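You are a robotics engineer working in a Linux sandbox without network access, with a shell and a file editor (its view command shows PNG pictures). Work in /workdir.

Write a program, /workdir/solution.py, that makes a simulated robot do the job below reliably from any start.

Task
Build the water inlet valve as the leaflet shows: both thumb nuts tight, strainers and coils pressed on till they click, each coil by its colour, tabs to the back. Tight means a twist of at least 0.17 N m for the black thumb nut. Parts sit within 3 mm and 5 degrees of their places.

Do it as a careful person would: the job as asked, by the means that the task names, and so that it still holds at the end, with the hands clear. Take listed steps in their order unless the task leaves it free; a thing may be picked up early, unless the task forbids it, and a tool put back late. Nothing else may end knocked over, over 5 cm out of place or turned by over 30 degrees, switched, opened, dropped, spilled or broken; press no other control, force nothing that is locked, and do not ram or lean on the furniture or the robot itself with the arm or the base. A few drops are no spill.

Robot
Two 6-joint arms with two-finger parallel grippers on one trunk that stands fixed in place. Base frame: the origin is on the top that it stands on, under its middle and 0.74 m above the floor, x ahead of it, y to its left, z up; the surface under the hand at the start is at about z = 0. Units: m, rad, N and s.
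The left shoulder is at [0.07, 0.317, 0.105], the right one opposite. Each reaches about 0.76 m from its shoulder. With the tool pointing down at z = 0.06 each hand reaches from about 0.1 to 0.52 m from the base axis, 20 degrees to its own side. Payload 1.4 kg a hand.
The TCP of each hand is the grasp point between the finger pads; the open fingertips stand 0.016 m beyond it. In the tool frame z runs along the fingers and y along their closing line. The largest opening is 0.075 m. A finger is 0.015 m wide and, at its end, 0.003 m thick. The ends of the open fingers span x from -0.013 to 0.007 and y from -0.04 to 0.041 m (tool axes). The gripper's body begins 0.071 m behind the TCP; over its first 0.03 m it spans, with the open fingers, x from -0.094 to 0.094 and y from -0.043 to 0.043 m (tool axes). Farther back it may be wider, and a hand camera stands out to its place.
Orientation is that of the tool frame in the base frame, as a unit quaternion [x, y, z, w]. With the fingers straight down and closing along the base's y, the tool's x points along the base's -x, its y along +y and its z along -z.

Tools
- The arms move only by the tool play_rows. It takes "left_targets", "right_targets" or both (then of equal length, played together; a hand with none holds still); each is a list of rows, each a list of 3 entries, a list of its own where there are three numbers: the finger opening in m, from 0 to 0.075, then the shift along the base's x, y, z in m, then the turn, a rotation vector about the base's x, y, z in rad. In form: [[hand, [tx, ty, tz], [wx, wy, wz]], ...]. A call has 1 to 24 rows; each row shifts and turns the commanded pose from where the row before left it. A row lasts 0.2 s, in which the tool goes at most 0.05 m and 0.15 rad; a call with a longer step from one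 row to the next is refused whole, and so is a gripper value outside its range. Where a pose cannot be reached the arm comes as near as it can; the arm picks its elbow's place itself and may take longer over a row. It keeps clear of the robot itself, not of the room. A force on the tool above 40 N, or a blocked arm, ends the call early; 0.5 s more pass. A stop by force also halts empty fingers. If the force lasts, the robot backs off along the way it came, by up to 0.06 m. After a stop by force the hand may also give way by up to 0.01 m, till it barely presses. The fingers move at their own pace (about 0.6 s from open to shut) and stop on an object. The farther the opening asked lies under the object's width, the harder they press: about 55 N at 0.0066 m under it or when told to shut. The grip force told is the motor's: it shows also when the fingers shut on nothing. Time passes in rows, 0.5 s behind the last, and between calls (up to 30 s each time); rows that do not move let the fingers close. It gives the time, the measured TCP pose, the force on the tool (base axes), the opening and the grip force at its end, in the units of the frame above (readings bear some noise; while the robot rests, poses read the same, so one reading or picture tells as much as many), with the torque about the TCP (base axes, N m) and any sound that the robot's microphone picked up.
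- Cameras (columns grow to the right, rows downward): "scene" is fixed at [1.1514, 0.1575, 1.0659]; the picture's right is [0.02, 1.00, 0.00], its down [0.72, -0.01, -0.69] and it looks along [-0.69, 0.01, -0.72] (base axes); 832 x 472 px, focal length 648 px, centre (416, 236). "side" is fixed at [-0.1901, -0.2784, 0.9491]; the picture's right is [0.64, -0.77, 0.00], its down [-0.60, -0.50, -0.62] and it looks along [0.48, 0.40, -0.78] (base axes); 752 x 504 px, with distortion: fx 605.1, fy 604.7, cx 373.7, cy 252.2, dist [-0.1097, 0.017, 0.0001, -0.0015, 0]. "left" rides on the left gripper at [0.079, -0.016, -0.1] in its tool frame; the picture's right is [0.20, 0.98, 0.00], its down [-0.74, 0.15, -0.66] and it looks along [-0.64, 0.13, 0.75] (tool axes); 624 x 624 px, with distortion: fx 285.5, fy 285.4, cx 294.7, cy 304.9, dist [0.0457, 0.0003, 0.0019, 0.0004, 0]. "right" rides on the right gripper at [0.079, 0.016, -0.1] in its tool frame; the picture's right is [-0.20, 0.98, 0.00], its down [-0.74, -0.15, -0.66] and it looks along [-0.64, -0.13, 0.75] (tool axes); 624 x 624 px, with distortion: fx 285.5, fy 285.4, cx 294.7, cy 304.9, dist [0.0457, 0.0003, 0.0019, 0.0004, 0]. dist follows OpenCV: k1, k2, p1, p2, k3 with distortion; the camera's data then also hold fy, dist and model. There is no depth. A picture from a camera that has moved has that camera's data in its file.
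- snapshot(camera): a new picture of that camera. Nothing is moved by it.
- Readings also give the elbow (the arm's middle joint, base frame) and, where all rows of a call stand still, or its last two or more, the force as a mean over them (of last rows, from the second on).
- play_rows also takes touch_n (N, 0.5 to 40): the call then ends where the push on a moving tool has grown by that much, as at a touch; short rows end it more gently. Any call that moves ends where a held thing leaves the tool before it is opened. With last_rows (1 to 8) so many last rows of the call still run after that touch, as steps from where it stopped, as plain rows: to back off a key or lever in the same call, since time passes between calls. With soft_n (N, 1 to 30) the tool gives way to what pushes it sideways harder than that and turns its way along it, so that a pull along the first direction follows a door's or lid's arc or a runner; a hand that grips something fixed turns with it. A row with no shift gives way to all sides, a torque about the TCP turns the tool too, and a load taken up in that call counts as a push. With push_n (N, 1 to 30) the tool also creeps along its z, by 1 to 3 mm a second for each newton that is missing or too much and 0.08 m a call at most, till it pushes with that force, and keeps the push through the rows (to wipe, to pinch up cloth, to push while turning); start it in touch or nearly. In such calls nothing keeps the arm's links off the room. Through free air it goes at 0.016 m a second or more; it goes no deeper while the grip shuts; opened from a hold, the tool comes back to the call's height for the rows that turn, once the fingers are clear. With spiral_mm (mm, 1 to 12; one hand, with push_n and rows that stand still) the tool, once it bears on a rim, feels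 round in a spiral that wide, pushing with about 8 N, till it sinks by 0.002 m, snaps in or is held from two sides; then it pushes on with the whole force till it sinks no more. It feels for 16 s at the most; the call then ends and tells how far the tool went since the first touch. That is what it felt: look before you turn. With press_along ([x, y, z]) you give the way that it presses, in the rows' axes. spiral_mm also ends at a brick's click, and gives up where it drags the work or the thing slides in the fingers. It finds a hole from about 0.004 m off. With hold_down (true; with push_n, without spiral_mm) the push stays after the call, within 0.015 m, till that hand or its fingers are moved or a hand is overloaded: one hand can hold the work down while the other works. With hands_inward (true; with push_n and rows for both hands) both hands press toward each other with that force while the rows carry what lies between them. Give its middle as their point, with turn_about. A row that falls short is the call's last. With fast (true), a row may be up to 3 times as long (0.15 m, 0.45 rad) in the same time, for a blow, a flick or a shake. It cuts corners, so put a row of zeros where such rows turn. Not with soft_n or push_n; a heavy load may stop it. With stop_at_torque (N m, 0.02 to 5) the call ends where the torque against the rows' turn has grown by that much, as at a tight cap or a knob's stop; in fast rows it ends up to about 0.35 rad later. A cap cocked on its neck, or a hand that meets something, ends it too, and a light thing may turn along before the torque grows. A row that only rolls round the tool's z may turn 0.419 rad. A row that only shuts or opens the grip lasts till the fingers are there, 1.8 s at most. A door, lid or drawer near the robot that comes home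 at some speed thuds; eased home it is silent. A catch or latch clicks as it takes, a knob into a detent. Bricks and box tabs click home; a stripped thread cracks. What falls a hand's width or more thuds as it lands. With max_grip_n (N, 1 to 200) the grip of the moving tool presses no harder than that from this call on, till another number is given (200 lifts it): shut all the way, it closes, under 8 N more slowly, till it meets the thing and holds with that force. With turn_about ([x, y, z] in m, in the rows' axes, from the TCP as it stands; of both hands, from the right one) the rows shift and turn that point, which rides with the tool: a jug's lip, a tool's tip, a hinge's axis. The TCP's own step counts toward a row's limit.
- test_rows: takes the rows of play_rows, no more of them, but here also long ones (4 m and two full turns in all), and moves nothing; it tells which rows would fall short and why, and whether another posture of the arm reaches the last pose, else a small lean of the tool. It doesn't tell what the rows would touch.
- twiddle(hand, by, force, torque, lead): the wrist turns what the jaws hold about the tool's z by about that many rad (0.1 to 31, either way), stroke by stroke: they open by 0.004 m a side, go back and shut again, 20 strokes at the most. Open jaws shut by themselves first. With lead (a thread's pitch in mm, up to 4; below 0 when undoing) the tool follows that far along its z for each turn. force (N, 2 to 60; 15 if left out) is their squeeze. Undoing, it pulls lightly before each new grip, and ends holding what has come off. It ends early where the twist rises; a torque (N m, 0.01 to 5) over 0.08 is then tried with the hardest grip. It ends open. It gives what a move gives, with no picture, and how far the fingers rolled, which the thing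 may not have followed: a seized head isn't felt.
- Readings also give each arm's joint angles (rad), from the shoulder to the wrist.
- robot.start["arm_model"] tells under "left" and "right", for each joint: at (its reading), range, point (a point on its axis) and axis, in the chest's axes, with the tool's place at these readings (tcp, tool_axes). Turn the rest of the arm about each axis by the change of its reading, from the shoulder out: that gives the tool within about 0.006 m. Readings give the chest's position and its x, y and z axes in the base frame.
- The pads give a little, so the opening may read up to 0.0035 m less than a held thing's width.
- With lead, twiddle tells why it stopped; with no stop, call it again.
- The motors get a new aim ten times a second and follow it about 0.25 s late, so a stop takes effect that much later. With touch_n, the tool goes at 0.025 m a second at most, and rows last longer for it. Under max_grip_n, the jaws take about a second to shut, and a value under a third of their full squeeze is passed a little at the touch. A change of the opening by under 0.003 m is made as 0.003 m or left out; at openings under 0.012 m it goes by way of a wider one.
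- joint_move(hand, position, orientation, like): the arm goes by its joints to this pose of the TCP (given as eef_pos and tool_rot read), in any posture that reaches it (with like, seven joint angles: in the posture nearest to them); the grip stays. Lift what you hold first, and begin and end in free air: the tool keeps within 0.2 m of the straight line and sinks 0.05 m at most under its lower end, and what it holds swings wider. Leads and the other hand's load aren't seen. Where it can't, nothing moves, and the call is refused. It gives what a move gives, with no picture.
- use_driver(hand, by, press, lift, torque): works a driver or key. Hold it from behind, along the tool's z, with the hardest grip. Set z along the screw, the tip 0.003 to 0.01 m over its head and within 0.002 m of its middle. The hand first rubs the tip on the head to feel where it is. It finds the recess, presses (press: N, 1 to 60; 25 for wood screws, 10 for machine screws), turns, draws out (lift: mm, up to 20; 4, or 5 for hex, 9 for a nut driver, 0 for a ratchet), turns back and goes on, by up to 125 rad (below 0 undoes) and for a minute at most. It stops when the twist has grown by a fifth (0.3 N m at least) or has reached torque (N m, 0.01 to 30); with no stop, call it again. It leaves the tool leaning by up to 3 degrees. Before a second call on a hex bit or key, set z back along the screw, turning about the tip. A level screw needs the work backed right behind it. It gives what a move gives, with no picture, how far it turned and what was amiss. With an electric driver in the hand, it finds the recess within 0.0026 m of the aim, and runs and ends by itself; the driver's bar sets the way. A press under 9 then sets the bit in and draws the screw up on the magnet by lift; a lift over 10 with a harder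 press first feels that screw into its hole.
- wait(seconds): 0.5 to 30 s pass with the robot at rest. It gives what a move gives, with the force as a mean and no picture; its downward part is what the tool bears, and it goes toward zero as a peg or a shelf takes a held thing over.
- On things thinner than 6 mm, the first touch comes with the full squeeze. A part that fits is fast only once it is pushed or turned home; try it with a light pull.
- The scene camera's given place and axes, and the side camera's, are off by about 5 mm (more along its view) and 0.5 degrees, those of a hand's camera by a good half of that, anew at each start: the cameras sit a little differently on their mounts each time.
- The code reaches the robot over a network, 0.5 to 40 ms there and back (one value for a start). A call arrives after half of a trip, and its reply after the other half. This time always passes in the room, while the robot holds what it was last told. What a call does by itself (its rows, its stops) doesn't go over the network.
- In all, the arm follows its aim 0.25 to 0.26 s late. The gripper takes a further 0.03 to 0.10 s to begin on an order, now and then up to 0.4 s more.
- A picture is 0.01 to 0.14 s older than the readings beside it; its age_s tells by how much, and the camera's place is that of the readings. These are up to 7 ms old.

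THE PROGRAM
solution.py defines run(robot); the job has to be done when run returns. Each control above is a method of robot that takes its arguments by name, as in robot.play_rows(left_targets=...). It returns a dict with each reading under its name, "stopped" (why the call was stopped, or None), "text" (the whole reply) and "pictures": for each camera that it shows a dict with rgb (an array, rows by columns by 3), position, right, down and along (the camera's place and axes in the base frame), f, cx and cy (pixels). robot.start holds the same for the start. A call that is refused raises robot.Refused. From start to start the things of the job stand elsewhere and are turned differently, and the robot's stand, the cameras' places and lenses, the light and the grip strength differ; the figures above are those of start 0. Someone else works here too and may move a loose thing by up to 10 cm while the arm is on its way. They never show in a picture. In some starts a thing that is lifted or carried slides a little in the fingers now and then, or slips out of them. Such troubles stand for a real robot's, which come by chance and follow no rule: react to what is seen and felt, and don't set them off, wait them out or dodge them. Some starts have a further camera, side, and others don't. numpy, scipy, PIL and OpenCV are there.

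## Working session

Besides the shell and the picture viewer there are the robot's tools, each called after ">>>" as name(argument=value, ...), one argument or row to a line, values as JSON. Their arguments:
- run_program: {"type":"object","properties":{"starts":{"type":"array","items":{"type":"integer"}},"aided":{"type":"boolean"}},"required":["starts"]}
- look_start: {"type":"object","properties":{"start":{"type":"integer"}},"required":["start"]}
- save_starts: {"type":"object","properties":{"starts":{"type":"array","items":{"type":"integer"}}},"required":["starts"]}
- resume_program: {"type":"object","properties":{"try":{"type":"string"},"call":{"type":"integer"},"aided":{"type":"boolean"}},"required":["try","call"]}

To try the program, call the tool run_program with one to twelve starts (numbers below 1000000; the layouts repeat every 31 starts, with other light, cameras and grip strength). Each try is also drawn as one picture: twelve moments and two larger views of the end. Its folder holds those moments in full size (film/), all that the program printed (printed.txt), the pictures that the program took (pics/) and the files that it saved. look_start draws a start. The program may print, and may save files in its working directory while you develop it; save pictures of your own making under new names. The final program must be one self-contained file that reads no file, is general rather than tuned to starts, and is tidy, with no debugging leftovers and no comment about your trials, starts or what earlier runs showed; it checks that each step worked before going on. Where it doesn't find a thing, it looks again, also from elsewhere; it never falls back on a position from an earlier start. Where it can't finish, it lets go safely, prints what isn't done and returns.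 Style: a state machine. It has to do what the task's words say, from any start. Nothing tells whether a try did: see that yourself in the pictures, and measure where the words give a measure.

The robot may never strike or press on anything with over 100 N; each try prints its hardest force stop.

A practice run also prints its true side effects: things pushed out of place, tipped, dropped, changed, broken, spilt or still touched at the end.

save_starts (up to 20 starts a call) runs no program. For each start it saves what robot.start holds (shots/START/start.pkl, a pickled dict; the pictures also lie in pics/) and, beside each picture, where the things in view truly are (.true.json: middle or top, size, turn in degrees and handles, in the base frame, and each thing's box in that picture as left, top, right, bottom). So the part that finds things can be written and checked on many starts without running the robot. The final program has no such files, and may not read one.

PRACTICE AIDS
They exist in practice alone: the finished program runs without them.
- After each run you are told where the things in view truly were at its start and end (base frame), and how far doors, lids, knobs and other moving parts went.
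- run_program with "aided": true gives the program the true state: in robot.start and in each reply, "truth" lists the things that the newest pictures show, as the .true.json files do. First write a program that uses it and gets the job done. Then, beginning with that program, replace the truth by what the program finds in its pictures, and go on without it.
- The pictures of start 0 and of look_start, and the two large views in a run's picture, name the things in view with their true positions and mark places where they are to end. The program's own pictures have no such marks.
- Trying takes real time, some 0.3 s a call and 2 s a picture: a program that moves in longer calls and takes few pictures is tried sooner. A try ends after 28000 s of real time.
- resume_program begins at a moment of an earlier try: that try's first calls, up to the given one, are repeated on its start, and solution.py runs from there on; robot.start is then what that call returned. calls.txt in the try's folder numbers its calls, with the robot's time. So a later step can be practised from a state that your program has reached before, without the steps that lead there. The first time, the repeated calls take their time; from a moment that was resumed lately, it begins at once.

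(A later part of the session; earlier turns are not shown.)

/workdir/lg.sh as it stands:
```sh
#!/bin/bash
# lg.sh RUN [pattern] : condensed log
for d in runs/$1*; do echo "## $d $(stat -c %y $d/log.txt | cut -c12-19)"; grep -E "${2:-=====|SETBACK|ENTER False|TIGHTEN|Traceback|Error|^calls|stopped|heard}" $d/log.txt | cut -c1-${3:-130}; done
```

>>> run_program(
  starts=[403,404,406,407,408,409,410,411,412,413,414,415],
  aided=true,
)

```text
start 403: the program ran to its end; ended at 1669 s after 1116 calls; force stops 0; side effects: none; picture: runs/042_start403/film.png
truly, at the start (base frame, m): valve body middle [0.334, 0.183, 0.033], turned -162.0 degrees; diaphragm middle [0.167, 0.442, 0.007], turned 27.0 degrees; guide tube middle [0.326, 0.53, 0.027], turned -90.0 degrees; diaphragm middle [0.164, 0.538, 0.007], turned -103.0 degrees; guide tube middle [0.326, 0.46, 0.027], turned -90.0 degrees; diaphragm middle [0.256, 0.39, 0.011], turned -90.0 degrees; guide tube middle [0.326, 0.39, 0.027], turned -90.0 degrees; clamp plate middle [0.349, -0.1, 0.018], turned -89.0 degrees; black thumb nut middle [0.414, -0.039, 0.011], turned -89.0 degrees; strainer middle [0.396, 0.475, 0.013], turned -90.0 degrees; black thumb nut middle [0.416, -0.119, 0.011], turned -89.0 degrees; strainer middle [0.396, 0.405, 0.013], turned -90.0 degrees; red coil middle [0.254, -0.103, 0.019], turned -89.0 degrees; white coil middle [0.262, -0.185, 0.019], turned -142.0 degrees; blue coil middle [0.253, -0.031, 0.019], turned -89.0 degrees; seal tray middle [0.334, 0.46, 0.007], turned -90.0 degrees
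truly, at the end (base frame, m): valve body middle [0.334, 0.183, 0.033], turned -162.0 degrees; diaphragm middle [0.381, 0.185, 0.04], turned -104.0 degrees; guide tube middle [0.294, 0.156, 0.06], turned 153.0 degrees; diaphragm middle [0.294, 0.155, 0.04], turned 125.0 degrees; guide tube middle [0.338, 0.171, 0.06], turned 168.0 degrees; diaphragm middle [0.338, 0.17, 0.04], turned 168.0 degrees; guide tube middle [0.381, 0.184, 0.06], turned -176.0 degrees; clamp plate middle [0.337, 0.17, 0.053], turned 18.0 degrees; black thumb nut middle [0.422, 0.197, 0.061], turned 102.0 degrees; strainer middle [0.303, 0.204, 0.034], turned -101.0 degrees; black thumb nut middle [0.254, 0.142, 0.061], turned -126.0 degrees; strainer middle [0.346, 0.218, 0.034], turned -87.0 degrees; red coil middle [0.383, 0.181, 0.07], turned -161.0 degrees; white coil middle [0.339, 0.167, 0.07], turned -160.0 degrees; blue coil middle [0.295, 0.152, 0.07], turned -161.0 degrees; seal tray middle [0.334, 0.46, 0.007], turned -90.0 degrees
Setback: the clamp plate slipped out of the fingers.
The valve is built.

start 404: the program ran to its end; ended at 1623 s after 1084 calls; force stops 0; side effects: none; picture: runs/042_start404/film.png
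truly, at the start (base frame, m): valve body middle [0.25, 0.189, 0.033], turned -158.0 degrees; diaphragm middle [0.108, 0.482, 0.007], turned -140.0 degrees; guide tube middle [0.326, 0.53, 0.027], turned -90.0 degrees; diaphragm middle [0.233, 0.564, 0.011], turned 136.0 degrees; guide tube middle [0.326, 0.46, 0.027], turned -90.0 degrees; diaphragm middle [0.256, 0.39, 0.011], turned -90.0 degrees; guide tube middle [0.326, 0.39, 0.027], turned -90.0 degrees; clamp plate middle [0.354, -0.1, 0.018], turned -90.0 degrees; black thumb nut middle [0.421, -0.04, 0.011], turned -90.0 degrees; strainer middle [0.396, 0.475, 0.013], turned -90.0 degrees; black thumb nut middle [0.421, -0.12, 0.011], turned -90.0 degrees; strainer middle [0.396, 0.405, 0.013], turned -90.0 degrees; red coil middle [0.26, -0.1, 0.019], turned -90.0 degrees; white coil middle [0.259, -0.209, 0.019], turned 111.0 degrees; blue coil middle [0.26, -0.028, 0.019], turned -90.0 degrees; valve leaflet middle [0.587, 0.201, 0.133], turned -91.0 degrees
truly, at the end (base frame, m): valve body middle [0.249, 0.189, 0.033], turned -158.0 degrees; diaphragm middle [0.297, 0.193, 0.04], turned 78.0 degrees; guide tube middle [0.211, 0.158, 0.06], turned 157.0 degrees; diaphragm middle [0.212, 0.158, 0.04], turned -22.0 degrees; guide tube middle [0.254, 0.176, 0.06], turned 172.0 degrees; diaphragm middle [0.255, 0.175, 0.04], turned 172.0 degrees; guide tube middle [0.297, 0.193, 0.06], turned -172.0 degrees; clamp plate middle [0.253, 0.176, 0.053], turned 22.0 degrees; black thumb nut middle [0.336, 0.209, 0.061], turned 119.0 degrees; strainer middle [0.217, 0.207, 0.034], turned -98.0 degrees; black thumb nut middle [0.173, 0.142, 0.061], turned -121.0 degrees; strainer middle [0.26, 0.224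, 0.034], turned -100.0 degrees; red coil middle [0.299, 0.19, 0.07], turned -157.0 degrees; white coil middle [0.256, 0.172, 0.07], turned -157.0 degrees; blue coil middle [0.213, 0.155, 0.07], turned -157.0 degrees; seal tray middle [0.334, 0.46, 0.007], turned -90.0 degrees
The valve is built.

start 406: the program ran to its end; ended at 1734 s after 1181 calls; force stops 0; side effects: none; picture: runs/042_start406/film.png
truly, at the start (base frame, m): valve body middle [0.323, 0.203, 0.033], turned -145.0 degrees; diaphragm middle [0.249, 0.568, 0.011], turned -16.0 degrees; guide tube middle [0.326, 0.53, 0.027], turned -90.0 degrees; diaphragm middle [0.105, 0.505, 0.007], turned 49.0 degrees; guide tube middle [0.326, 0.46, 0.027], turned -90.0 degrees; diaphragm middle [0.256, 0.39, 0.011], turned -90.0 degrees; guide tube middle [0.326, 0.39, 0.027], turned -90.0 degrees; clamp plate middle [0.354, -0.1, 0.018], turned -90.0 degrees; black thumb nut middle [0.421, -0.04, 0.011], turned -90.0 degrees; strainer middle [0.396, 0.475, 0.013], turned -90.0 degrees; black thumb nut middle [0.421, -0.12, 0.011], turned -90.0 degrees; strainer middle [0.396, 0.405, 0.013], turned -90.0 degrees; red coil middle [0.218, -0.11, 0.02], turned 106.0 degrees; white coil middle [0.269, -0.178, 0.019], turned 135.0 degrees; blue coil middle [0.259, -0.028, 0.019], turned -90.0 degrees; seal tray middle [0.334, 0.46, 0.007], turned -90.0 degrees
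truly, at the end (base frame, m): valve body middle [0.323, 0.203, 0.033], turned -144.0 degrees; diaphragm middle [0.294, 0.164, 0.04], turned -159.0 degrees; guide tube middle [0.293, 0.165, 0.06], turned 170.0 degrees; diaphragm middle [0.331, 0.192, 0.04], turned -82.0 degrees; guide tube middle [0.33, 0.192, 0.06], turned -174.0 degrees; diaphragm middle [0.369, 0.219, 0.04], turned -174.0 degrees; guide tube middle [0.368, 0.219, 0.06], turned -159.0 degrees; clamp plate middle [0.331, 0.193, 0.053], turned 36.0 degrees; black thumb nut middle [0.403, 0.243, 0.061], turned -68.0 degrees; strainer middle [0.287, 0.213, 0.034], turned -145.0 degrees; black thumb nut middle [0.259, 0.14, 0.061], turned -173.0 degrees; strainer middle [0.325, 0.24, 0.034], turned -85.0 degrees; red coil middle [0.37, 0.216, 0.07], turned -144.0 degrees; white coil middle [0.333, 0.189, 0.07], turned -145.0 degrees; blue coil middle [0.296, 0.162, 0.07], turned -144.0 degrees; seal tray middle [0.334, 0.46, 0.007], turned -90.0 degrees
Setback: the clamp plate slipped out of the fingers.
The valve is built.

start 407: the program ran to its end; ended at 1996 s after 1349 calls; force stops 0; side effects: none; picture: runs/042_start407/film.png
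truly, at the start (base frame, m): valve body middle [0.271, 0.192, 0.033], turned 5.0 degrees; diaphragm middle [0.137, 0.639, 0.007], turned 152.0 degrees; guide tube middle [0.326, 0.53, 0.027], turned -90.0 degrees; diaphragm middle [0.238, 0.548, 0.011], turned -157.0 degrees; guide tube middle [0.326, 0.46, 0.027], turned -90.0 degrees; diaphragm middle [0.256, 0.39, 0.011], turned -90.0 degrees; guide tube middle [0.326, 0.39, 0.027], turned -90.0 degrees; clamp plate middle [0.354, -0.1, 0.018], turned -90.0 degrees; black thumb nut middle [0.421, -0.04, 0.011], turned -90.0 degrees; strainer middle [0.396, 0.475, 0.013], turned -90.0 degrees; black thumb nut middle [0.421, -0.12, 0.011], turned -90.0 degrees; strainer middle [0.396, 0.405, 0.013], turned -90.0 degrees; red coil middle [0.228, -0.091, 0.019], turned -60.0 degrees; white coil middle [0.247, -0.151, 0.019], turned 116.0 degrees; blue coil middle [0.26, -0.028, 0.019], turned -90.0 degrees; seal tray middle [0.334, 0.46, 0.007], turned -90.0 degrees
truly, at the end (base frame, m): valve body middle [0.271, 0.193, 0.033], turned 5.0 degrees; diaphragm middle [0.315, 0.211, 0.04], turned -7.0 degrees; guide tube middle [0.315, 0.211, 0.06], turned 141.0 degrees; guide tube middle [0.269, 0.206, 0.06], turned 156.0 degrees; diaphragm middle [0.224, 0.202, 0.04], turned 156.0 degrees; guide tube middle [0.224, 0.202, 0.06], turned 169.0 degrees; clamp plate middle [0.27, 0.206, 0.053], turned 6.0 degrees; black thumb nut middle [0.182, 0.198, 0.061], turned 99.0 degrees; strainer middle [0.296, 0.166, 0.034], turned 97.0 degrees; black thumb nut middle [0.357, 0.215, 0.061], turned 161.0 degrees; strainer middle [0.251, 0.162, 0.034], turned 96.0 degrees; red coil middle [0.223, 0.206, 0.07], turned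 6.0 degrees; white coil middle [0.269, 0.21, 0.07], turned 6.0 degrees; blue coil middle [0.315, 0.214, 0.07], turned 7.0 degrees; seal tray middle [0.334, 0.46, 0.007], turned -90.0 degrees; coil tray middle [0.336, -0.1, 0.008], turned -90.0 degrees
Setback: the diaphragm at -46 mm is not home.
Setback: the diaphragm at +46 mm is not home.
Setback: the fingers did not get round the clamp plate.
Setback: the fingers did not get round the clamp plate.
Setback: the fingers did not get round the clamp plate.
The valve is built.

start 408: the program ran to its end; ended at 1739 s after 1176 calls; force stops 0; side effects: none; picture: runs/042_start408/film.png
truly, at the start (base frame, m): valve body middle [0.253, 0.169, 0.033], turned -21.0 degrees; diaphragm middle [0.145, 0.628, 0.007], turned 139.0 degrees; guide tube middle [0.326, 0.53, 0.027], turned -90.0 degrees; diaphragm middle [0.257, 0.551, 0.011], turned 29.0 degrees; guide tube middle [0.326, 0.46, 0.027], turned -90.0 degrees; diaphragm middle [0.256, 0.39, 0.011], turned -90.0 degrees; guide tube middle [0.326, 0.39, 0.027], turned -90.0 degrees; clamp plate middle [0.354, -0.1, 0.018], turned -90.0 degrees; black thumb nut middle [0.421, -0.04, 0.011], turned -90.0 degrees; strainer middle [0.396, 0.475, 0.013], turned -90.0 degrees; black thumb nut middle [0.421, -0.12, 0.011], turned -90.0 degrees; strainer middle [0.396, 0.405, 0.013], turned -90.0 degrees; red coil middle [0.251, -0.084, 0.019], turned 123.0 degrees; white coil middle [0.217, -0.183, 0.02], turned 147.0 degrees; blue coil middle [0.259, -0.028, 0.019], turned -90.0 degrees; valve leaflet middle [0.592, 0.195, 0.133], turned -90.0 degrees
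truly, at the end (base frame, m): valve body middle [0.253, 0.169, 0.033], turned -21.0 degrees; diaphragm middle [0.3, 0.165, 0.04], turned -48.0 degrees; guide tube middle [0.3, 0.165, 0.06], turned 114.0 degrees; diaphragm middle [0.258, 0.182, 0.04], turned -143.0 degrees; guide tube middle [0.257, 0.182, 0.06], turned 130.0 degrees; diaphragm middle [0.215, 0.198, 0.04], turned 130.0 degrees; guide tube middle [0.215, 0.198, 0.06], turned 145.0 degrees; clamp plate middle [0.257, 0.181, 0.053], turned -21.0 degrees; black thumb nut middle [0.176, 0.214, 0.061], turned 59.0 degrees; strainer middle [0.264, 0.133, 0.034], turned 70.0 degrees; black thumb nut middle [0.34, 0.15, 0.061], turned -62.0 degrees; strainer middle [0.221, 0.15, 0.034], turned 69.0 degrees; red coil middle [0.216, 0.202, 0.07], turned -21.0 degrees; white coil middle [0.259, 0.185, 0.07], turned -21.0 degrees; blue coil middle [0.302, 0.168, 0.07], turned -21.0 degrees; seal tray middle [0.334, 0.46, 0.007], turned -90.0 degrees
Setback: the blue coil slipped out of the fingers.
The valve is built.

start 409: the program ran to its end; ended at 1610 s after 1103 calls; force stops 0; side effects: none; picture: runs/042_start409/film.png
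truly, at the start (base frame, m): valve body middle [0.303, 0.199, 0.033], turned -7.0 degrees; diaphragm middle [0.092, 0.518, 0.007], turned -26.0 degrees; guide tube middle [0.326, 0.53, 0.027], turned -90.0 degrees; diaphragm middle [0.108, 0.436, 0.007], turned 134.0 degrees; guide tube middle [0.326, 0.46, 0.027], turned -90.0 degrees; diaphragm middle [0.256, 0.39, 0.011], turned -90.0 degrees; guide tube middle [0.326, 0.39, 0.027], turned -90.0 degrees; clamp plate middle [0.354, -0.1, 0.018], turned -90.0 degrees; black thumb nut middle [0.421, -0.04, 0.011], turned -90.0 degrees; strainer middle [0.396, 0.475, 0.013], turned -90.0 degrees; black thumb nut middle [0.421, -0.12, 0.011], turned -90.0 degrees; strainer middle [0.396, 0.405, 0.013], turned -90.0 degrees; red coil middle [0.233, -0.113, 0.019], turned -20.0 degrees; white coil middle [0.221, -0.206, 0.019], turned 139.0 degrees; blue coil middle [0.26, -0.028, 0.019], turned -90.0 degrees; seal tray middle [0.334, 0.46, 0.007], turned -90.0 degrees
truly, at the end (base frame, m): valve body middle [0.303, 0.2, 0.033], turned -7.0 degrees; diaphragm middle [0.35, 0.209, 0.04], turned 163.0 degrees; guide tube middle [0.35, 0.209, 0.06], turned 130.0 degrees; diaphragm middle [0.259, 0.219, 0.04], turned -51.0 degrees; guide tube middle [0.305, 0.215, 0.06], turned 143.0 degrees; diaphragm middle [0.304, 0.214, 0.04], turned 145.0 degrees; guide tube middle [0.258, 0.22, 0.06], turned 160.0 degrees; clamp plate middle [0.304, 0.215, 0.053], turned -7.0 degrees; black thumb nut middle [0.217, 0.225, 0.061], turned 87.0 degrees; strainer middle [0.322, 0.169, 0.034], turned 99.0 degrees; black thumb nut middle [0.392, 0.204, 0.061], turned 176.0 degrees; strainer middle [0.276, 0.174, 0.034], turned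 99.0 degrees; red coil middle [0.259, 0.223, 0.07], turned -7.0 degrees; white coil middle [0.305, 0.218, 0.07], turned -7.0 degrees; blue coil middle [0.35, 0.212, 0.07], turned -6.0 degrees; seal tray middle [0.334, 0.46, 0.007], turned -90.0 degrees
The valve is built.

start 410: the program ran to its end; ended at 1903 s after 1249 calls; force stops 0; side effects: none; picture: runs/042_start410/film.png
truly, at the start (base frame, m): valve body middle [0.262, 0.178, 0.033], turned 43.0 degrees; diaphragm middle [0.182, 0.491, 0.007], turned 10.0 degrees; guide tube middle [0.326, 0.53, 0.027], turned -90.0 degrees; diaphragm middle [0.264, 0.561, 0.011], turned 10.0 degrees; guide tube middle [0.326, 0.46, 0.027], turned -90.0 degrees; diaphragm middle [0.256, 0.39, 0.011], turned -90.0 degrees; guide tube middle [0.326, 0.39, 0.027], turned -90.0 degrees; clamp plate middle [0.354, -0.1, 0.018], turned -90.0 degrees; black thumb nut middle [0.421, -0.04, 0.011], turned -90.0 degrees; strainer middle [0.396, 0.475, 0.013], turned -90.0 degrees; black thumb nut middle [0.421, -0.12, 0.011], turned -90.0 degrees; strainer middle [0.396, 0.405, 0.013], turned -90.0 degrees; red coil middle [0.26, -0.1, 0.019], turned -90.0 degrees; white coil middle [0.223, -0.192, 0.019], turned 26.0 degrees; blue coil middle [0.26, -0.028, 0.019], turned -90.0 degrees; coil tray middle [0.334, -0.1, 0.008], turned -90.0 degrees
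truly, at the end (base frame, m): valve body middle [0.261, 0.179, 0.033], turned 43.0 degrees; diaphragm middle [0.251, 0.189, 0.04], turned 144.0 degrees; guide tube middle [0.285, 0.22, 0.06], turned 178.0 degrees; diaphragm middle [0.285, 0.221, 0.04], turned -126.0 degrees; guide tube middle [0.252, 0.189, 0.06], turned -165.0 degrees; diaphragm middle [0.218, 0.157, 0.04], turned -166.0 degrees; guide tube middle [0.218, 0.158, 0.06], turned -150.0 degrees; clamp plate middle [0.252, 0.188, 0.053], turned 43.0 degrees; black thumb nut middle [0.187, 0.128, 0.061], turned 167.0 degrees; strainer middle [0.298, 0.173, 0.034], turned 137.0 degrees; black thumb nut middle [0.315, 0.249, 0.061], turned -13.0 degrees; strainer middle [0.264, 0.142, 0.034], turned 134.0 degrees; red coil middle [0.215, 0.16, 0.07], turned 43.0 degrees; white coil middle [0.249, 0.191, 0.07], turned 44.0 degrees; blue coil middle [0.282, 0.223, 0.07], turned 44.0 degrees; seal tray middle [0.334, 0.46, 0.007], turned -90.0 degrees
Setback: the thumb nut is no longer where it was.
Setback: the blue coil slipped out of the fingers.
The valve is built.

start 411: the program ran to its end; ended at 1950 s after 1364 calls; force stops 0; side effects: none; picture: runs/042_start411/film.png
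truly, at the start (base frame, m): valve body middle [0.251, -0.08, 0.033], turned -149.0 degrees; diaphragm middle [0.163, 0.375, 0.007], turned 108.0 degrees; guide tube middle [0.276, 0.28, 0.027], turned -90.0 degrees; diaphragm middle [0.206, 0.21, 0.011], turned -90.0 degrees; guide tube middle [0.276, 0.21, 0.027], turned -90.0 degrees; diaphragm middle [0.206, 0.14, 0.011], turned -90.0 degrees; guide tube middle [0.276, 0.14, 0.027], turned -90.0 degrees; clamp plate middle [0.298, -0.345, 0.018], turned -88.0 degrees; black thumb nut middle [0.363, -0.283, 0.011], turned -88.0 degrees; strainer middle [0.346, 0.225, 0.013], turned -90.0 degrees; black thumb nut middle [0.366, -0.363, 0.011], turned -88.0 degrees; strainer middle [0.346, 0.155, 0.013], turned -90.0 degrees; red coil middle [0.2, -0.368, 0.019], turned -61.0 degrees; white coil middle [0.206, -0.421, 0.019], turned -88.0 degrees; blue coil middle [0.201, -0.277, 0.019], turned -88.0 degrees; coil tray middle [0.278, -0.346, 0.008], turned -88.0 degrees
truly, at the end (base frame, m): valve body middle [0.251, -0.08, 0.033], turned -149.0 degrees; diaphragm middle [0.219, -0.116, 0.04], turned 20.0 degrees; guide tube middle [0.219, -0.117, 0.06], turned -119.0 degrees; diaphragm middle [0.258, -0.093, 0.04], turned -87.0 degrees; guide tube middle [0.258, -0.093, 0.06], turned -104.0 degrees; diaphragm middle [0.298, -0.069, 0.04], turned -148.0 degrees; guide tube middle [0.298, -0.068, 0.06], turned -88.0 degrees; clamp plate middle [0.258, -0.093, 0.053], turned 31.0 degrees; black thumb nut middle [0.334, -0.047, 0.061], turned -81.0 degrees; strainer middle [0.217, -0.067, 0.034], turned -29.0 degrees; black thumb nut middle [0.183, -0.138, 0.061], turned 104.0 degrees; strainer middle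 [0.256, -0.044, 0.034], turned -28.0 degrees; red coil middle [0.3, -0.071, 0.07], turned -148.0 degrees; white coil middle [0.26, -0.095, 0.07], turned -147.0 degrees; blue coil middle [0.221, -0.119, 0.07], turned -150.0 degrees; coil tray middle [0.278, -0.346, 0.008], turned -88.0 degrees
The valve is built.

start 412: the program ran to its end; ended at 2112 s after 1804 calls; force stops 0; side effects: none; picture: runs/042_start412/film.png
truly, at the start (base frame, m): valve body middle [0.232, -0.053, 0.033], turned 178.0 degrees; diaphragm middle [0.121, 0.362, 0.007], turned 71.0 degrees; guide tube middle [0.276, 0.28, 0.027], turned -90.0 degrees; diaphragm middle [0.109, 0.186, 0.007], turned -159.0 degrees; guide tube middle [0.276, 0.21, 0.027], turned -90.0 degrees; diaphragm middle [0.206, 0.14, 0.011], turned -90.0 degrees; guide tube middle [0.276, 0.14, 0.027], turned -90.0 degrees; clamp plate middle [0.304, -0.35, 0.018], turned -90.0 degrees; black thumb nut middle [0.371, -0.29, 0.011], turned -90.0 degrees; strainer middle [0.346, 0.225, 0.013], turned -90.0 degrees; black thumb nut middle [0.371, -0.37, 0.011], turned -90.0 degrees; strainer middle [0.346, 0.155, 0.013], turned -90.0 degrees; red coil middle [0.208, -0.378, 0.019], turned -126.0 degrees; white coil middle [0.226, -0.453, 0.019], turned 125.0 degrees; blue coil middle [0.21, -0.278, 0.019], turned -90.0 degrees; coil tray middle [0.284, -0.35, 0.008], turned -90.0 degrees
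truly, at the end (base frame, m): valve body middle [0.231, -0.054, 0.033], turned 178.0 degrees; diaphragm middle [0.185, -0.065, 0.04], turned -111.0 degrees; guide tube middle [0.184, -0.066, 0.06], turned 133.0 degrees; diaphragm middle [0.231, -0.068, 0.04], turned -146.0 degrees; guide tube middle [0.23, -0.068, 0.06], turned -153.0 degrees; diaphragm middle [0.277, -0.07, 0.04], turned -153.0 degrees; guide tube middle [0.276, -0.069, 0.06], turned 43.0 degrees; clamp plate middle [0.23, -0.068, 0.053], turned -2.0 degrees; black thumb nut middle [0.319, -0.071, 0.061], turned -119.0 degrees; strainer middle [0.209, -0.024, 0.034], turned -106.0 degrees; black thumb nut middle [0.143, -0.065, 0.061], turned 65.0 degrees; strainer middle [0.255, -0.026, 0.034], turned -106.0 degrees; red coil middle [0.277, -0.073, 0.07], turned 178.0 degrees; white coil middle [0.231, -0.071, 0.07], turned 178.0 degrees; blue coil middle [0.185, -0.07, 0.07], turned 178.0 degrees; coil tray middle [0.284, -0.35, 0.008], turned -90.0 degrees
Setback: the left arm was stopped on its way.
The valve is built.

start 413: the program ran to its end; ended at 1697 s after 1120 calls; force stops 0; side effects: none; picture: runs/042_start413/film.png
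truly, at the start (base frame, m): valve body middle [0.339, 0.162, 0.033], turned 22.0 degrees; diaphragm middle [0.236, 0.45, 0.011], turned 163.0 degrees; guide tube middle [0.326, 0.53, 0.027], turned -90.0 degrees; diaphragm middle [0.109, 0.61, 0.007], turned 53.0 degrees; guide tube middle [0.326, 0.46, 0.027], turned -90.0 degrees; diaphragm middle [0.256, 0.39, 0.011], turned -90.0 degrees; guide tube middle [0.326, 0.39, 0.027], turned -90.0 degrees; clamp plate middle [0.354, -0.1, 0.018], turned -90.0 degrees; black thumb nut middle [0.421, -0.04, 0.011], turned -90.0 degrees; strainer middle [0.396, 0.475, 0.013], turned -90.0 degrees; black thumb nut middle [0.421, -0.12, 0.011], turned -90.0 degrees; strainer middle [0.396, 0.405, 0.013], turned -90.0 degrees; red coil middle [0.249, -0.132, 0.019], turned 169.0 degrees; white coil middle [0.274, -0.206, 0.019], turned -38.0 degrees; blue coil middle [0.26, -0.028, 0.019], turned -90.0 degrees; seal tray middle [0.334, 0.46, 0.007], turned -90.0 degrees
truly, at the end (base frame, m): valve body middle [0.338, 0.162, 0.033], turned 22.0 degrees; diaphragm middle [0.333, 0.175, 0.04], turned 51.0 degrees; guide tube middle [0.376, 0.193, 0.06], turned 157.0 degrees; diaphragm middle [0.376, 0.193, 0.04], turned -103.0 degrees; guide tube middle [0.333, 0.175, 0.06], turned 174.0 degrees; diaphragm middle [0.291, 0.157, 0.04], turned 175.0 degrees; guide tube middle [0.291, 0.158, 0.06], turned -170.0 degrees; clamp plate middle [0.333, 0.174, 0.053], turned 22.0 degrees; black thumb nut middle [0.252, 0.142, 0.061], turned -64.0 degrees; strainer middle [0.371, 0.144, 0.034], turned 130.0 degrees; black thumb nut middle [0.415, 0.209, 0.061], turned -124.0 degrees; strainer middle [0.328, 0.127, 0.034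], turned 129.0 degrees; red coil middle [0.289, 0.161, 0.07], turned 23.0 degrees; white coil middle [0.332, 0.178, 0.07], turned 23.0 degrees; blue coil middle [0.374, 0.196, 0.07], turned 23.0 degrees; seal tray middle [0.334, 0.46, 0.007], turned -90.0 degrees
The valve is built.

start 414: the program ran to its end; ended at 1643 s after 1083 calls; force stops 0; side effects: none; picture: runs/042_start414/film.png
truly, at the start (base frame, m): valve body middle [0.241, 0.197, 0.033], turned 24.0 degrees; diaphragm middle [0.223, 0.528, 0.011], turned -143.0 degrees; guide tube middle [0.326, 0.53, 0.027], turned -90.0 degrees; diaphragm middle [0.256, 0.46, 0.011], turned -90.0 degrees; guide tube middle [0.326, 0.46, 0.027], turned -90.0 degrees; diaphragm middle [0.256, 0.39, 0.011], turned -90.0 degrees; guide tube middle [0.326, 0.39, 0.027], turned -90.0 degrees; clamp plate middle [0.354, -0.1, 0.018], turned -90.0 degrees; black thumb nut middle [0.421, -0.04, 0.011], turned -90.0 degrees; strainer middle [0.396, 0.475, 0.013], turned -90.0 degrees; black thumb nut middle [0.421, -0.12, 0.011], turned -90.0 degrees; strainer middle [0.396, 0.405, 0.013], turned -90.0 degrees; red coil middle [0.26, -0.1, 0.019], turned -90.0 degrees; white coil middle [0.26, -0.172, 0.019], turned -90.0 degrees; blue coil middle [0.26, -0.028, 0.019], turned -90.0 degrees; coil tray middle [0.334, -0.1, 0.008], turned -90.0 degrees
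truly, at the end (base frame, m): valve body middle [0.241, 0.198, 0.033], turned 24.0 degrees; diaphragm middle [0.277, 0.229, 0.04], turned 152.0 degrees; guide tube middle [0.277, 0.229, 0.06], turned 159.0 degrees; diaphragm middle [0.235, 0.21, 0.04], turned -180.0 degrees; guide tube middle [0.235, 0.211, 0.06], turned 176.0 degrees; diaphragm middle [0.193, 0.191, 0.04], turned 176.0 degrees; guide tube middle [0.193, 0.192, 0.06], turned -170.0 degrees; clamp plate middle [0.235, 0.21, 0.053], turned 24.0 degrees; black thumb nut middle [0.155, 0.174, 0.061], turned 117.0 degrees; strainer middle [0.273, 0.181, 0.034], turned 114.0 degrees; black thumb nut middle [0.315, 0.247, 0.061], turned -30.0 degrees; strainer middle [0.232, 0.162, 0.034], turned 115.0 degrees; red coil middle [0.191, 0.195, 0.07], turned 24.0 degrees; white coil middle [0.233, 0.213, 0.07], turned 24.0 degrees; blue coil middle [0.275, 0.232, 0.07], turned 24.0 degrees; seal tray middle [0.334, 0.46, 0.007], turned -90.0 degrees
Setback: the diaphragm is no longer where it was.
The valve is built.

start 415: the program ran to its end; ended at 1247 s after 869 calls; force stops 0; side effects: none; picture: runs/042_start415/film.png
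truly, at the start (base frame, m): valve body middle [0.317, 0.175, 0.033], turned 16.0 degrees; diaphragm middle [0.245, 0.62, 0.007], turned -95.0 degrees; guide tube middle [0.326, 0.53, 0.027], turned -90.0 degrees; diaphragm middle [0.184, 0.598, 0.007], turned 75.0 degrees; guide tube middle [0.326, 0.46, 0.027], turned -90.0 degrees; diaphragm middle [0.256, 0.39, 0.011], turned -90.0 degrees; guide tube middle [0.326, 0.39, 0.027], turned -90.0 degrees; clamp plate middle [0.354, -0.1, 0.018], turned -90.0 degrees; black thumb nut middle [0.421, -0.04, 0.011], turned -90.0 degrees; strainer middle [0.396, 0.475, 0.013], turned -90.0 degrees; black thumb nut middle [0.421, -0.12, 0.011], turned -90.0 degrees; strainer middle [0.396, 0.405, 0.013], turned -90.0 degrees; red coil middle [0.272, -0.092, 0.019], turned 6.0 degrees; white coil middle [0.232, -0.166, 0.019], turned 96.0 degrees; blue coil middle [0.26, -0.028, 0.019], turned -90.0 degrees; seal tray middle [0.334, 0.46, 0.007], turned -90.0 degrees
truly, at the end (base frame, m): valve body middle [0.317, 0.176, 0.033], turned 16.0 degrees; diaphragm middle [0.357, 0.201, 0.04], turned 130.0 degrees; guide tube middle [0.357, 0.202, 0.06], turned 150.0 degrees; guide tube middle [0.312, 0.19, 0.06], turned 166.0 degrees; diaphragm middle [0.269, 0.177, 0.04], turned 165.0 degrees; guide tube middle [0.268, 0.177, 0.06], turned -179.0 degrees; clamp plate middle [0.255, 0.069, 0.002], turned -10.0 degrees; black thumb nut middle [0.421, -0.04, 0.011], turned -90.0 degrees; strainer middle [0.396, 0.475, 0.013], turned -90.0 degrees; black thumb nut middle [0.421, -0.12, 0.011], turned -90.0 degrees; strainer middle [0.396, 0.405, 0.013], turned -90.0 degrees; red coil middle [0.272, -0.092, 0.019],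 turned 6.0 degrees; white coil middle [0.232, -0.166, 0.019], turned 96.0 degrees; blue coil middle [0.261, -0.029, 0.019], turned -89.0 degrees; seal tray middle [0.334, 0.46, 0.007], turned -90.0 degrees; coil tray middle [0.334, -0.1, 0.008], turned -90.0 degrees
Setback: the clamp plate slipped out of the fingers.
Setback: the fingers did not get round the clamp plate.
Setback: the fingers did not get round the clamp plate.
Setback: the fingers did not get round the clamp plate.
Setback: the fingers did not get round the clamp plate.
Setback: the fingers did not get round the clamp plate.
Not done: clamp plate at +0 mm, thumb nut at -88 mm, thumb nut at +88 mm, strainer at -23 mm, strainer at +23 mm, red coil at -46 mm, white coil at +0 mm, blue coil at +46 mm.
```

```bash
cd /workdir; ls; wc -l src/*; ./lg.sh 042_start415 "===== clamp|SETBACK|settle|DRAGG|TAKEN|fit.*plate" 170 | tail -70
```

```text
a.txt
b.txt
body.pkl
cal.pkl
cal6.pkl
calls.py
cheat.py
crop.py
det.pkl
dev.py
ds
dsl.py
dump.py
e1.py
e2.py
e3.py
e4.py
e5.py
e6.py
e7.py
ed.py
exp
hy.pkl
lg.sh
lib.py
lifts.pkl
mk.sh
mkres.py
mkresume.py
mont.py
o0.txt
o1.txt
pics
plot.py
poses.pkl
rp.py
runs
shots
show.py
smoke.py
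solution.py
src
start0
sv.py
t1.py
t10.py
t100.py
t101.py
t102.py
t103.py
t104.py
t105.py
t106.py
t107.log
t107.py
t108.py
t109.py
t11.py
t110.py
t111.py
t112.py
t113.py
t114.py
t115.py
t12.py
t13.py
t14.py
t15.py
t16.py
t17.py
t18.py
t19.py
t2.py
t20.py
t21.py
t22.py
t23.py
t24.py
t25.py
t26.py
t27.py
t28.py
t29.py
t3.py
t30.py
t31.py
t32.py
t33.py
t34.py
t35.py
t36.py
t37.py
t38.py
t39.py
t4.py
t40.py
t41.py
t42.py
t43.py
t44.py
t45.py
t46.py
t47.py
t48.py
t49.py
t5.py
t50.py
t51.py
t52.py
t53.py
t54.py
t55.py
t56.py
t57.py
t58.py
t59.py
t6.py
t60.py
t61.py
t62.py
t63.py
t64.py
t65.py
t66.py
t67.py
t68.py
t69.py
t7.py
t70.py
t71.py
t72.py
t73.py
t74.py
t75.py
t76.py
t77.py
t78.py
t79.py
t8.py
t80.py
t81.py
t82.py
t83.out
t83.py
t9.py
t90.py
t91.py
t92.py
t93.out
t93.py
t94.py
t95.py
t96.py
t97.py
t98.py
t99.py
truth.py
v
x1.py
x10.py
x11.py
x12.py
x2.py
x3.py
x4.py
x5.py
x6.py
x7.py
x8.py
x9.py
    96 src/a_geometry.py
   276 src/b_arm.py
   318 src/c_vision.py
   239 src/d_models.py
   214 src/e_search.py
   365 src/f_bench.py
   610 src/g_hands.py
   270 src/h_job.py
  2388 total
   settle True calls=1 from [-0.21 -1.03  0.97] [-0.52 -0.11  0.21] to [ 0.07 -0.2  -0.69] [-0.1   0.06  0.21]
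   settle True calls=1 from [ 1.64 -0.   -4.22] [-0.05 -0.25  0.15] to [ 0.96 -0.03 -0.41] [-0.05 -0.03  0.15]
 TAKEN gap 0.0105 held [-0.8   0.09 40.  ] tilt 0.4
   settle True calls=5 from [ 1.92 -2.65 -7.2 ] [ 0.62 -0.42 -0.1 ] to [0.05 0.09 0.18] [-0.31 -0.04  0.03]
   settle True calls=5 from [-0.88  0.54 -3.1 ] [-0.29  0.32 -0.01] to [ 0.04 -0.22  0.77] [-0.32  0.27 -0.01]
   settle True calls=2 from [ 0.28  1.91 -4.55] [ 0.16 -0.22  0.19] to [-0.78 -0.39 -0.91] [-0.69  0.23  0.18]
 TAKEN gap 0.0107 held [ 1.3  -0.16 40.49] tilt 0.2
   settle True calls=5 from [ 1.12 -3.34 -8.02] [ 0.24 -0.93 -0.07] to [0.16 0.21 0.57] [ 0.37 -0.15  0.08]
   settle True calls=2 from [0.34 0.63 0.81] [ 0.45 -0.21 -0.1 ] to [-0.21 -0.15  0.46] [ 0.19 -0.   -0.12]
   settle True calls=1 from [ 0.43  0.89 -5.29] [ 0.15 -0.07  0.17] to [ 0.29  0.75 -0.52] [-0.02  0.11  0.17]
 TAKEN gap 0.0107 held [-0.7   0.11 40.12] tilt 0.2
   settle True calls=4 from [ 1.96 -1.99 -7.52] [ 0.01 -0.65 -0.18] to [-0.13  0.2   0.63] [-0.03 -0.09  0.19]
   settle True calls=7 from [-0.32  0.66  0.76] [-0.02 -0.04  0.38] to [ 0.01  0.04 -0.48] [-0.1   0.09  0.38]
   settle True calls=1 from [-0.22 -0.16 -2.71] [0.   0.28 0.26] to [-0.13 -0.16 -0.41] [-0.18 -0.13  0.26]
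   settle True calls=2 from [-0.59 -0.24 -1.28] [-0.2  -0.35  0.2 ] to [-0.14  0.21 -0.54] [ 0.11 -0.18  0.2 ]
   settle True calls=3 from [-0.33  0.72 -0.4 ] [ 0.12 -0.18  0.32] to [ 0.21 -0.06  0.08] [ 0.01 -0.05  0.32]
   settle True calls=1 from [ 0.65 -0.64 -2.35] [-0.11 -0.06  0.25] to [0.13 0.25 0.04] [-0.02 -0.32  0.25]
   settle True calls=1 from [ 0.4   0.33 -0.13] [ 0.09 -0.34  0.22] to [0.15 0.01 0.01] [-0.03 -0.27  0.22]
===== clamp plate at +0 mm call 392 t 535.4 wall 663 right part [ 331.99 -104.11   13.93] heading 0 lean 0 cost 0.13 place (array([130., -20.]), 90)
   fit#84 clamp plate q=0.86 n=190 at [ 331.52 -103.55   13.99] tilt 0.5 moved [-0.05 -0.2   0.06] [-0.06  0.13 -0.05]
   fit#85 clamp plate q=0.85 n=190 at [ 331.24 -103.85   14.34] tilt 0.6 moved [-0.29 -0.3   0.35] [-0.03  0.14  0.05]
   settle True calls=6 from [ 0.01  1.73 -3.11] [ 0.1  -0.24  0.48] to [ 0.18 -0.02  0.37] [-0.64 -0.14  0.46]
 TAKEN gap 0.0378 held [ 0.15  0.02 12.73] tilt 0.7
   settle True calls=0 from [-0.69  0.73  1.59] [ 0.05 -0.38  0.12] to [-0.69  0.73  1.59] [ 0.05 -0.38  0.12]
===== clamp plate at +0 mm call 423 t 580.1 wall 727 left part [130.59 -18.73   4.65] heading 180 lean 0 cost 0.02 place None
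   fit#88 clamp plate q=0.96 n=195 at [135.22 -19.41   0.67] tilt 0.3 moved [ 0.39 -2.94 -3.98] [-0.26  0.04  1.44]
   fit#89 clamp plate q=0.93 n=190 at [133.06 -19.5    0.56] tilt 0.6 moved [ 0.   -0.26 -0.11] [ 0.06  0.48 -0.3 ]
   settle True calls=2 from [ 0.08 -1.72 -4.54] [-0.15 -0.2   0.1 ] to [-0.19 -0.3  -0.63] [-0.27 -0.23  0.06]
 TAKEN gap 0.0376 held [-0.39 -0.01 16.73] tilt 0.3
SETBACK in insert: the clamp plate slipped out of the fingers [call 437 pic 90] 
===== clamp plate at +0 mm call 470 t 651.4 wall 810 left part [221.34  42.89  12.07] heading 180 lean 0.3 cost 0.35 place None
   fit#97 clamp plate q=0.84 n=144 at [222.06  43.41  11.36] tilt 6.0 moved [ 0.71 -0.73 -0.71] [-1.84 -0.2   0.28]
   fit#98 clamp plate q=0.87 n=116 at [221.7   43.    11.68] tilt 6.9 moved [ 0.32 -0.34  0.32] [-1.23  0.4  -0.14]
   settle True calls=3 from [ 0.88 -2.24 -3.14] [-0.52 -0.37  0.05] to [-0.48 -0.05  0.52] [0.11 0.02 0.05]
 DRAGGED [221.7   43.    11.68] to [215.09  71.39  44.53]
===== clamp plate at +0 mm call 515 t 722.6 wall 914 left part [219.13  65.23   8.29] heading 180 lean 0 cost 3.83 place None
   fit#102 clamp plate q=0.78 n=190 at [219.97  66.52   6.99] tilt 3.3 moved [ 0.74  0.14 -1.3 ] [-0.75 -0.99  0.44]
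   fit#103 clamp plate q=0.73 n=190 at [218.96  65.9    7.48] tilt 3.5 moved [-0.29  0.34  0.49] [-0.46  0.24 -0.19]
   settle False calls=10 from [ 0.16 -1.77 -3.75] [-0.37 -0.37  0.13] to [ 0.45 -1.68 -3.25] [-0.21 -0.36  0.12]
   settle False calls=10 from [ 0.45 -1.68 -3.25] [-0.21 -0.36  0.12] to [ 0.6  -1.59 -3.43] [-0.21 -0.44  0.12]
SETBACK in take: the fingers did not get round the clamp plate [call 541 pic 103] 
===== clamp plate at +0 mm call 582 t 815.5 wall 1082 left part [220.89  66.34   8.58] heading 180 lean 0 cost 10.04 place None
   fit#112 clamp plate q=0.78 n=190 at [219.26  65.99   7.32] tilt 3.0 moved [ 0.38  0.02 -1.26] [-0.66 -0.56 -0.1 ]
   fit#113 clamp plate q=0.75 n=190 at [219.11  65.49   7.6 ] tilt 3.4 moved [-0.11  0.02  0.28] [-0.64  0.1  -0.03]
   settle False calls=10 from [ 0.64 -3.17 -3.78] [-0.33 -0.49 -0.23] to [ 1.07 -2.84 -3.37] [-0.44 -0.83 -0.23]
   settle False calls=10 from [ 1.07 -2.84 -3.37] [-0.44 -0.83 -0.23] to [ 1.3  -2.8  -3.25] [ 0.02 -0.54 -0.23]
SETBACK in take: the fingers did not get round the clamp plate [call 608 pic 113] 
===== clamp plate at +0 mm call 650 t 918.4 wall 1270 left part [223.06  65.23   7.92] heading 180 lean 0 cost 15.62 place None
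   fit#122 clamp plate q=0.78 n=190 at [219.13  65.97   7.35] tilt 3.5 moved [-0.66  0.43 -0.56] [-0.54 -0.23  0.08]
   fit#123 clamp plate q=0.74 n=190 at [219.2   65.9    6.88] tilt 4.2 moved [ 0.71 -0.14 -0.47] [-0.73 -0.04 -0.03]
   settle False calls=10 from [ 1.09 -1.97 -4.24] [-0.33 -0.38 -0.21] to [ 1.13 -2.02 -4.03] [-0.4  -0.43 -0.21]
   settle False calls=10 from [ 1.13 -2.02 -4.03] [-0.4  -0.43 -0.21] to [ 1.27 -2.19 -4.02] [-0.41 -0.44 -0.21]
SETBACK in take: the fingers did not get round the clamp plate [call 676 pic 123] 
===== clamp plate at +0 mm call 717 t 1017.5 wall 1432 left part [220.24  67.07   8.51] heading 180 lean 0.3 cost 0.11 place None
   fit#132 clamp plate q=0.84 n=143 at [221.56  66.11   6.13] tilt 4.6 moved [ 2.   -0.52 -2.38] [-1.87 -1.88  1.02]
   fit#133 clamp plate q=0.75 n=127 at [220.56  66.3    7.27] tilt 5.3 moved [-1.    0.2   1.14] [-0.61 -0.35 -0.23]
   settle True calls=5 from [ 0.04 -1.17 -2.03] [-0.54 -0.37 -0.23] to [ 0.   -0.27  0.08] [ 0.34  0.18 -0.18]
 DRAGGED [220.56  66.3    7.27] to [241.61  75.83  40.93]
===== clamp plate at +0 mm call 774 t 1102.0 wall 1547 left part [230.73  66.63   0.11] heading 180 lean 0 cost 24.88 place None
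   fit#140 clamp plate q=0.98 n=190 at [228.92  66.36  -0.42] tilt 0.3 moved [ 0.18 -0.27 -0.52] [-0.52  0.14  0.38]
   fit#141 clamp plate q=0.97 n=190 at [229.11  66.17  -0.92] tilt 0.7 moved [ 0.19 -0.19 -0.5 ] [-0.38  0.05 -0.16]
   settle False calls=10 from [  1.27  -3.69 -11.28] [-0.37 -0.45 -0.18] to [  1.78  -3.57 -11.24] [-0.12 -0.33  0.03]
   settle False calls=10 from [  1.78  -3.57 -11.24] [-0.12 -0.33  0.03] to [  2.34  -3.34 -11.  ] [ 0.02 -0.43  0.04]
SETBACK in take: the fingers did not get round the clamp plate [call 800 pic 141] 
===== clamp plate at +0 mm call 841 t 1201.4 wall 1690 left part [231.35  67.25  -0.4 ] heading 180 lean 0 cost 30.99 place None
   fit#150 clamp plate q=0.98 n=190 at [229.41  66.87  -0.42] tilt 0.3 moved [ 0.02  0.2  -0.01] [-0.5   0.3   0.01]
   fit#151 clamp plate q=0.98 n=190 at [229.3   66.21  -0.86] tilt 0.7 moved [ 0.52 -0.12 -0.45] [-0.34  0.1  -0.08]
   settle False calls=10 from [  1.27  -3.72 -11.31] [-0.29 -0.45 -0.32] to [  1.92  -3.23 -11.22] [-0.02 -0.6  -0.28]
   settle False calls=10 from [  1.92  -3.23 -11.22] [-0.02 -0.6  -0.28] to [  2.16  -3.32 -11.16] [ 0.02 -0.69 -0.23]
SETBACK in take: the fingers did not get round the clamp plate [call 867 pic 151] 
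```

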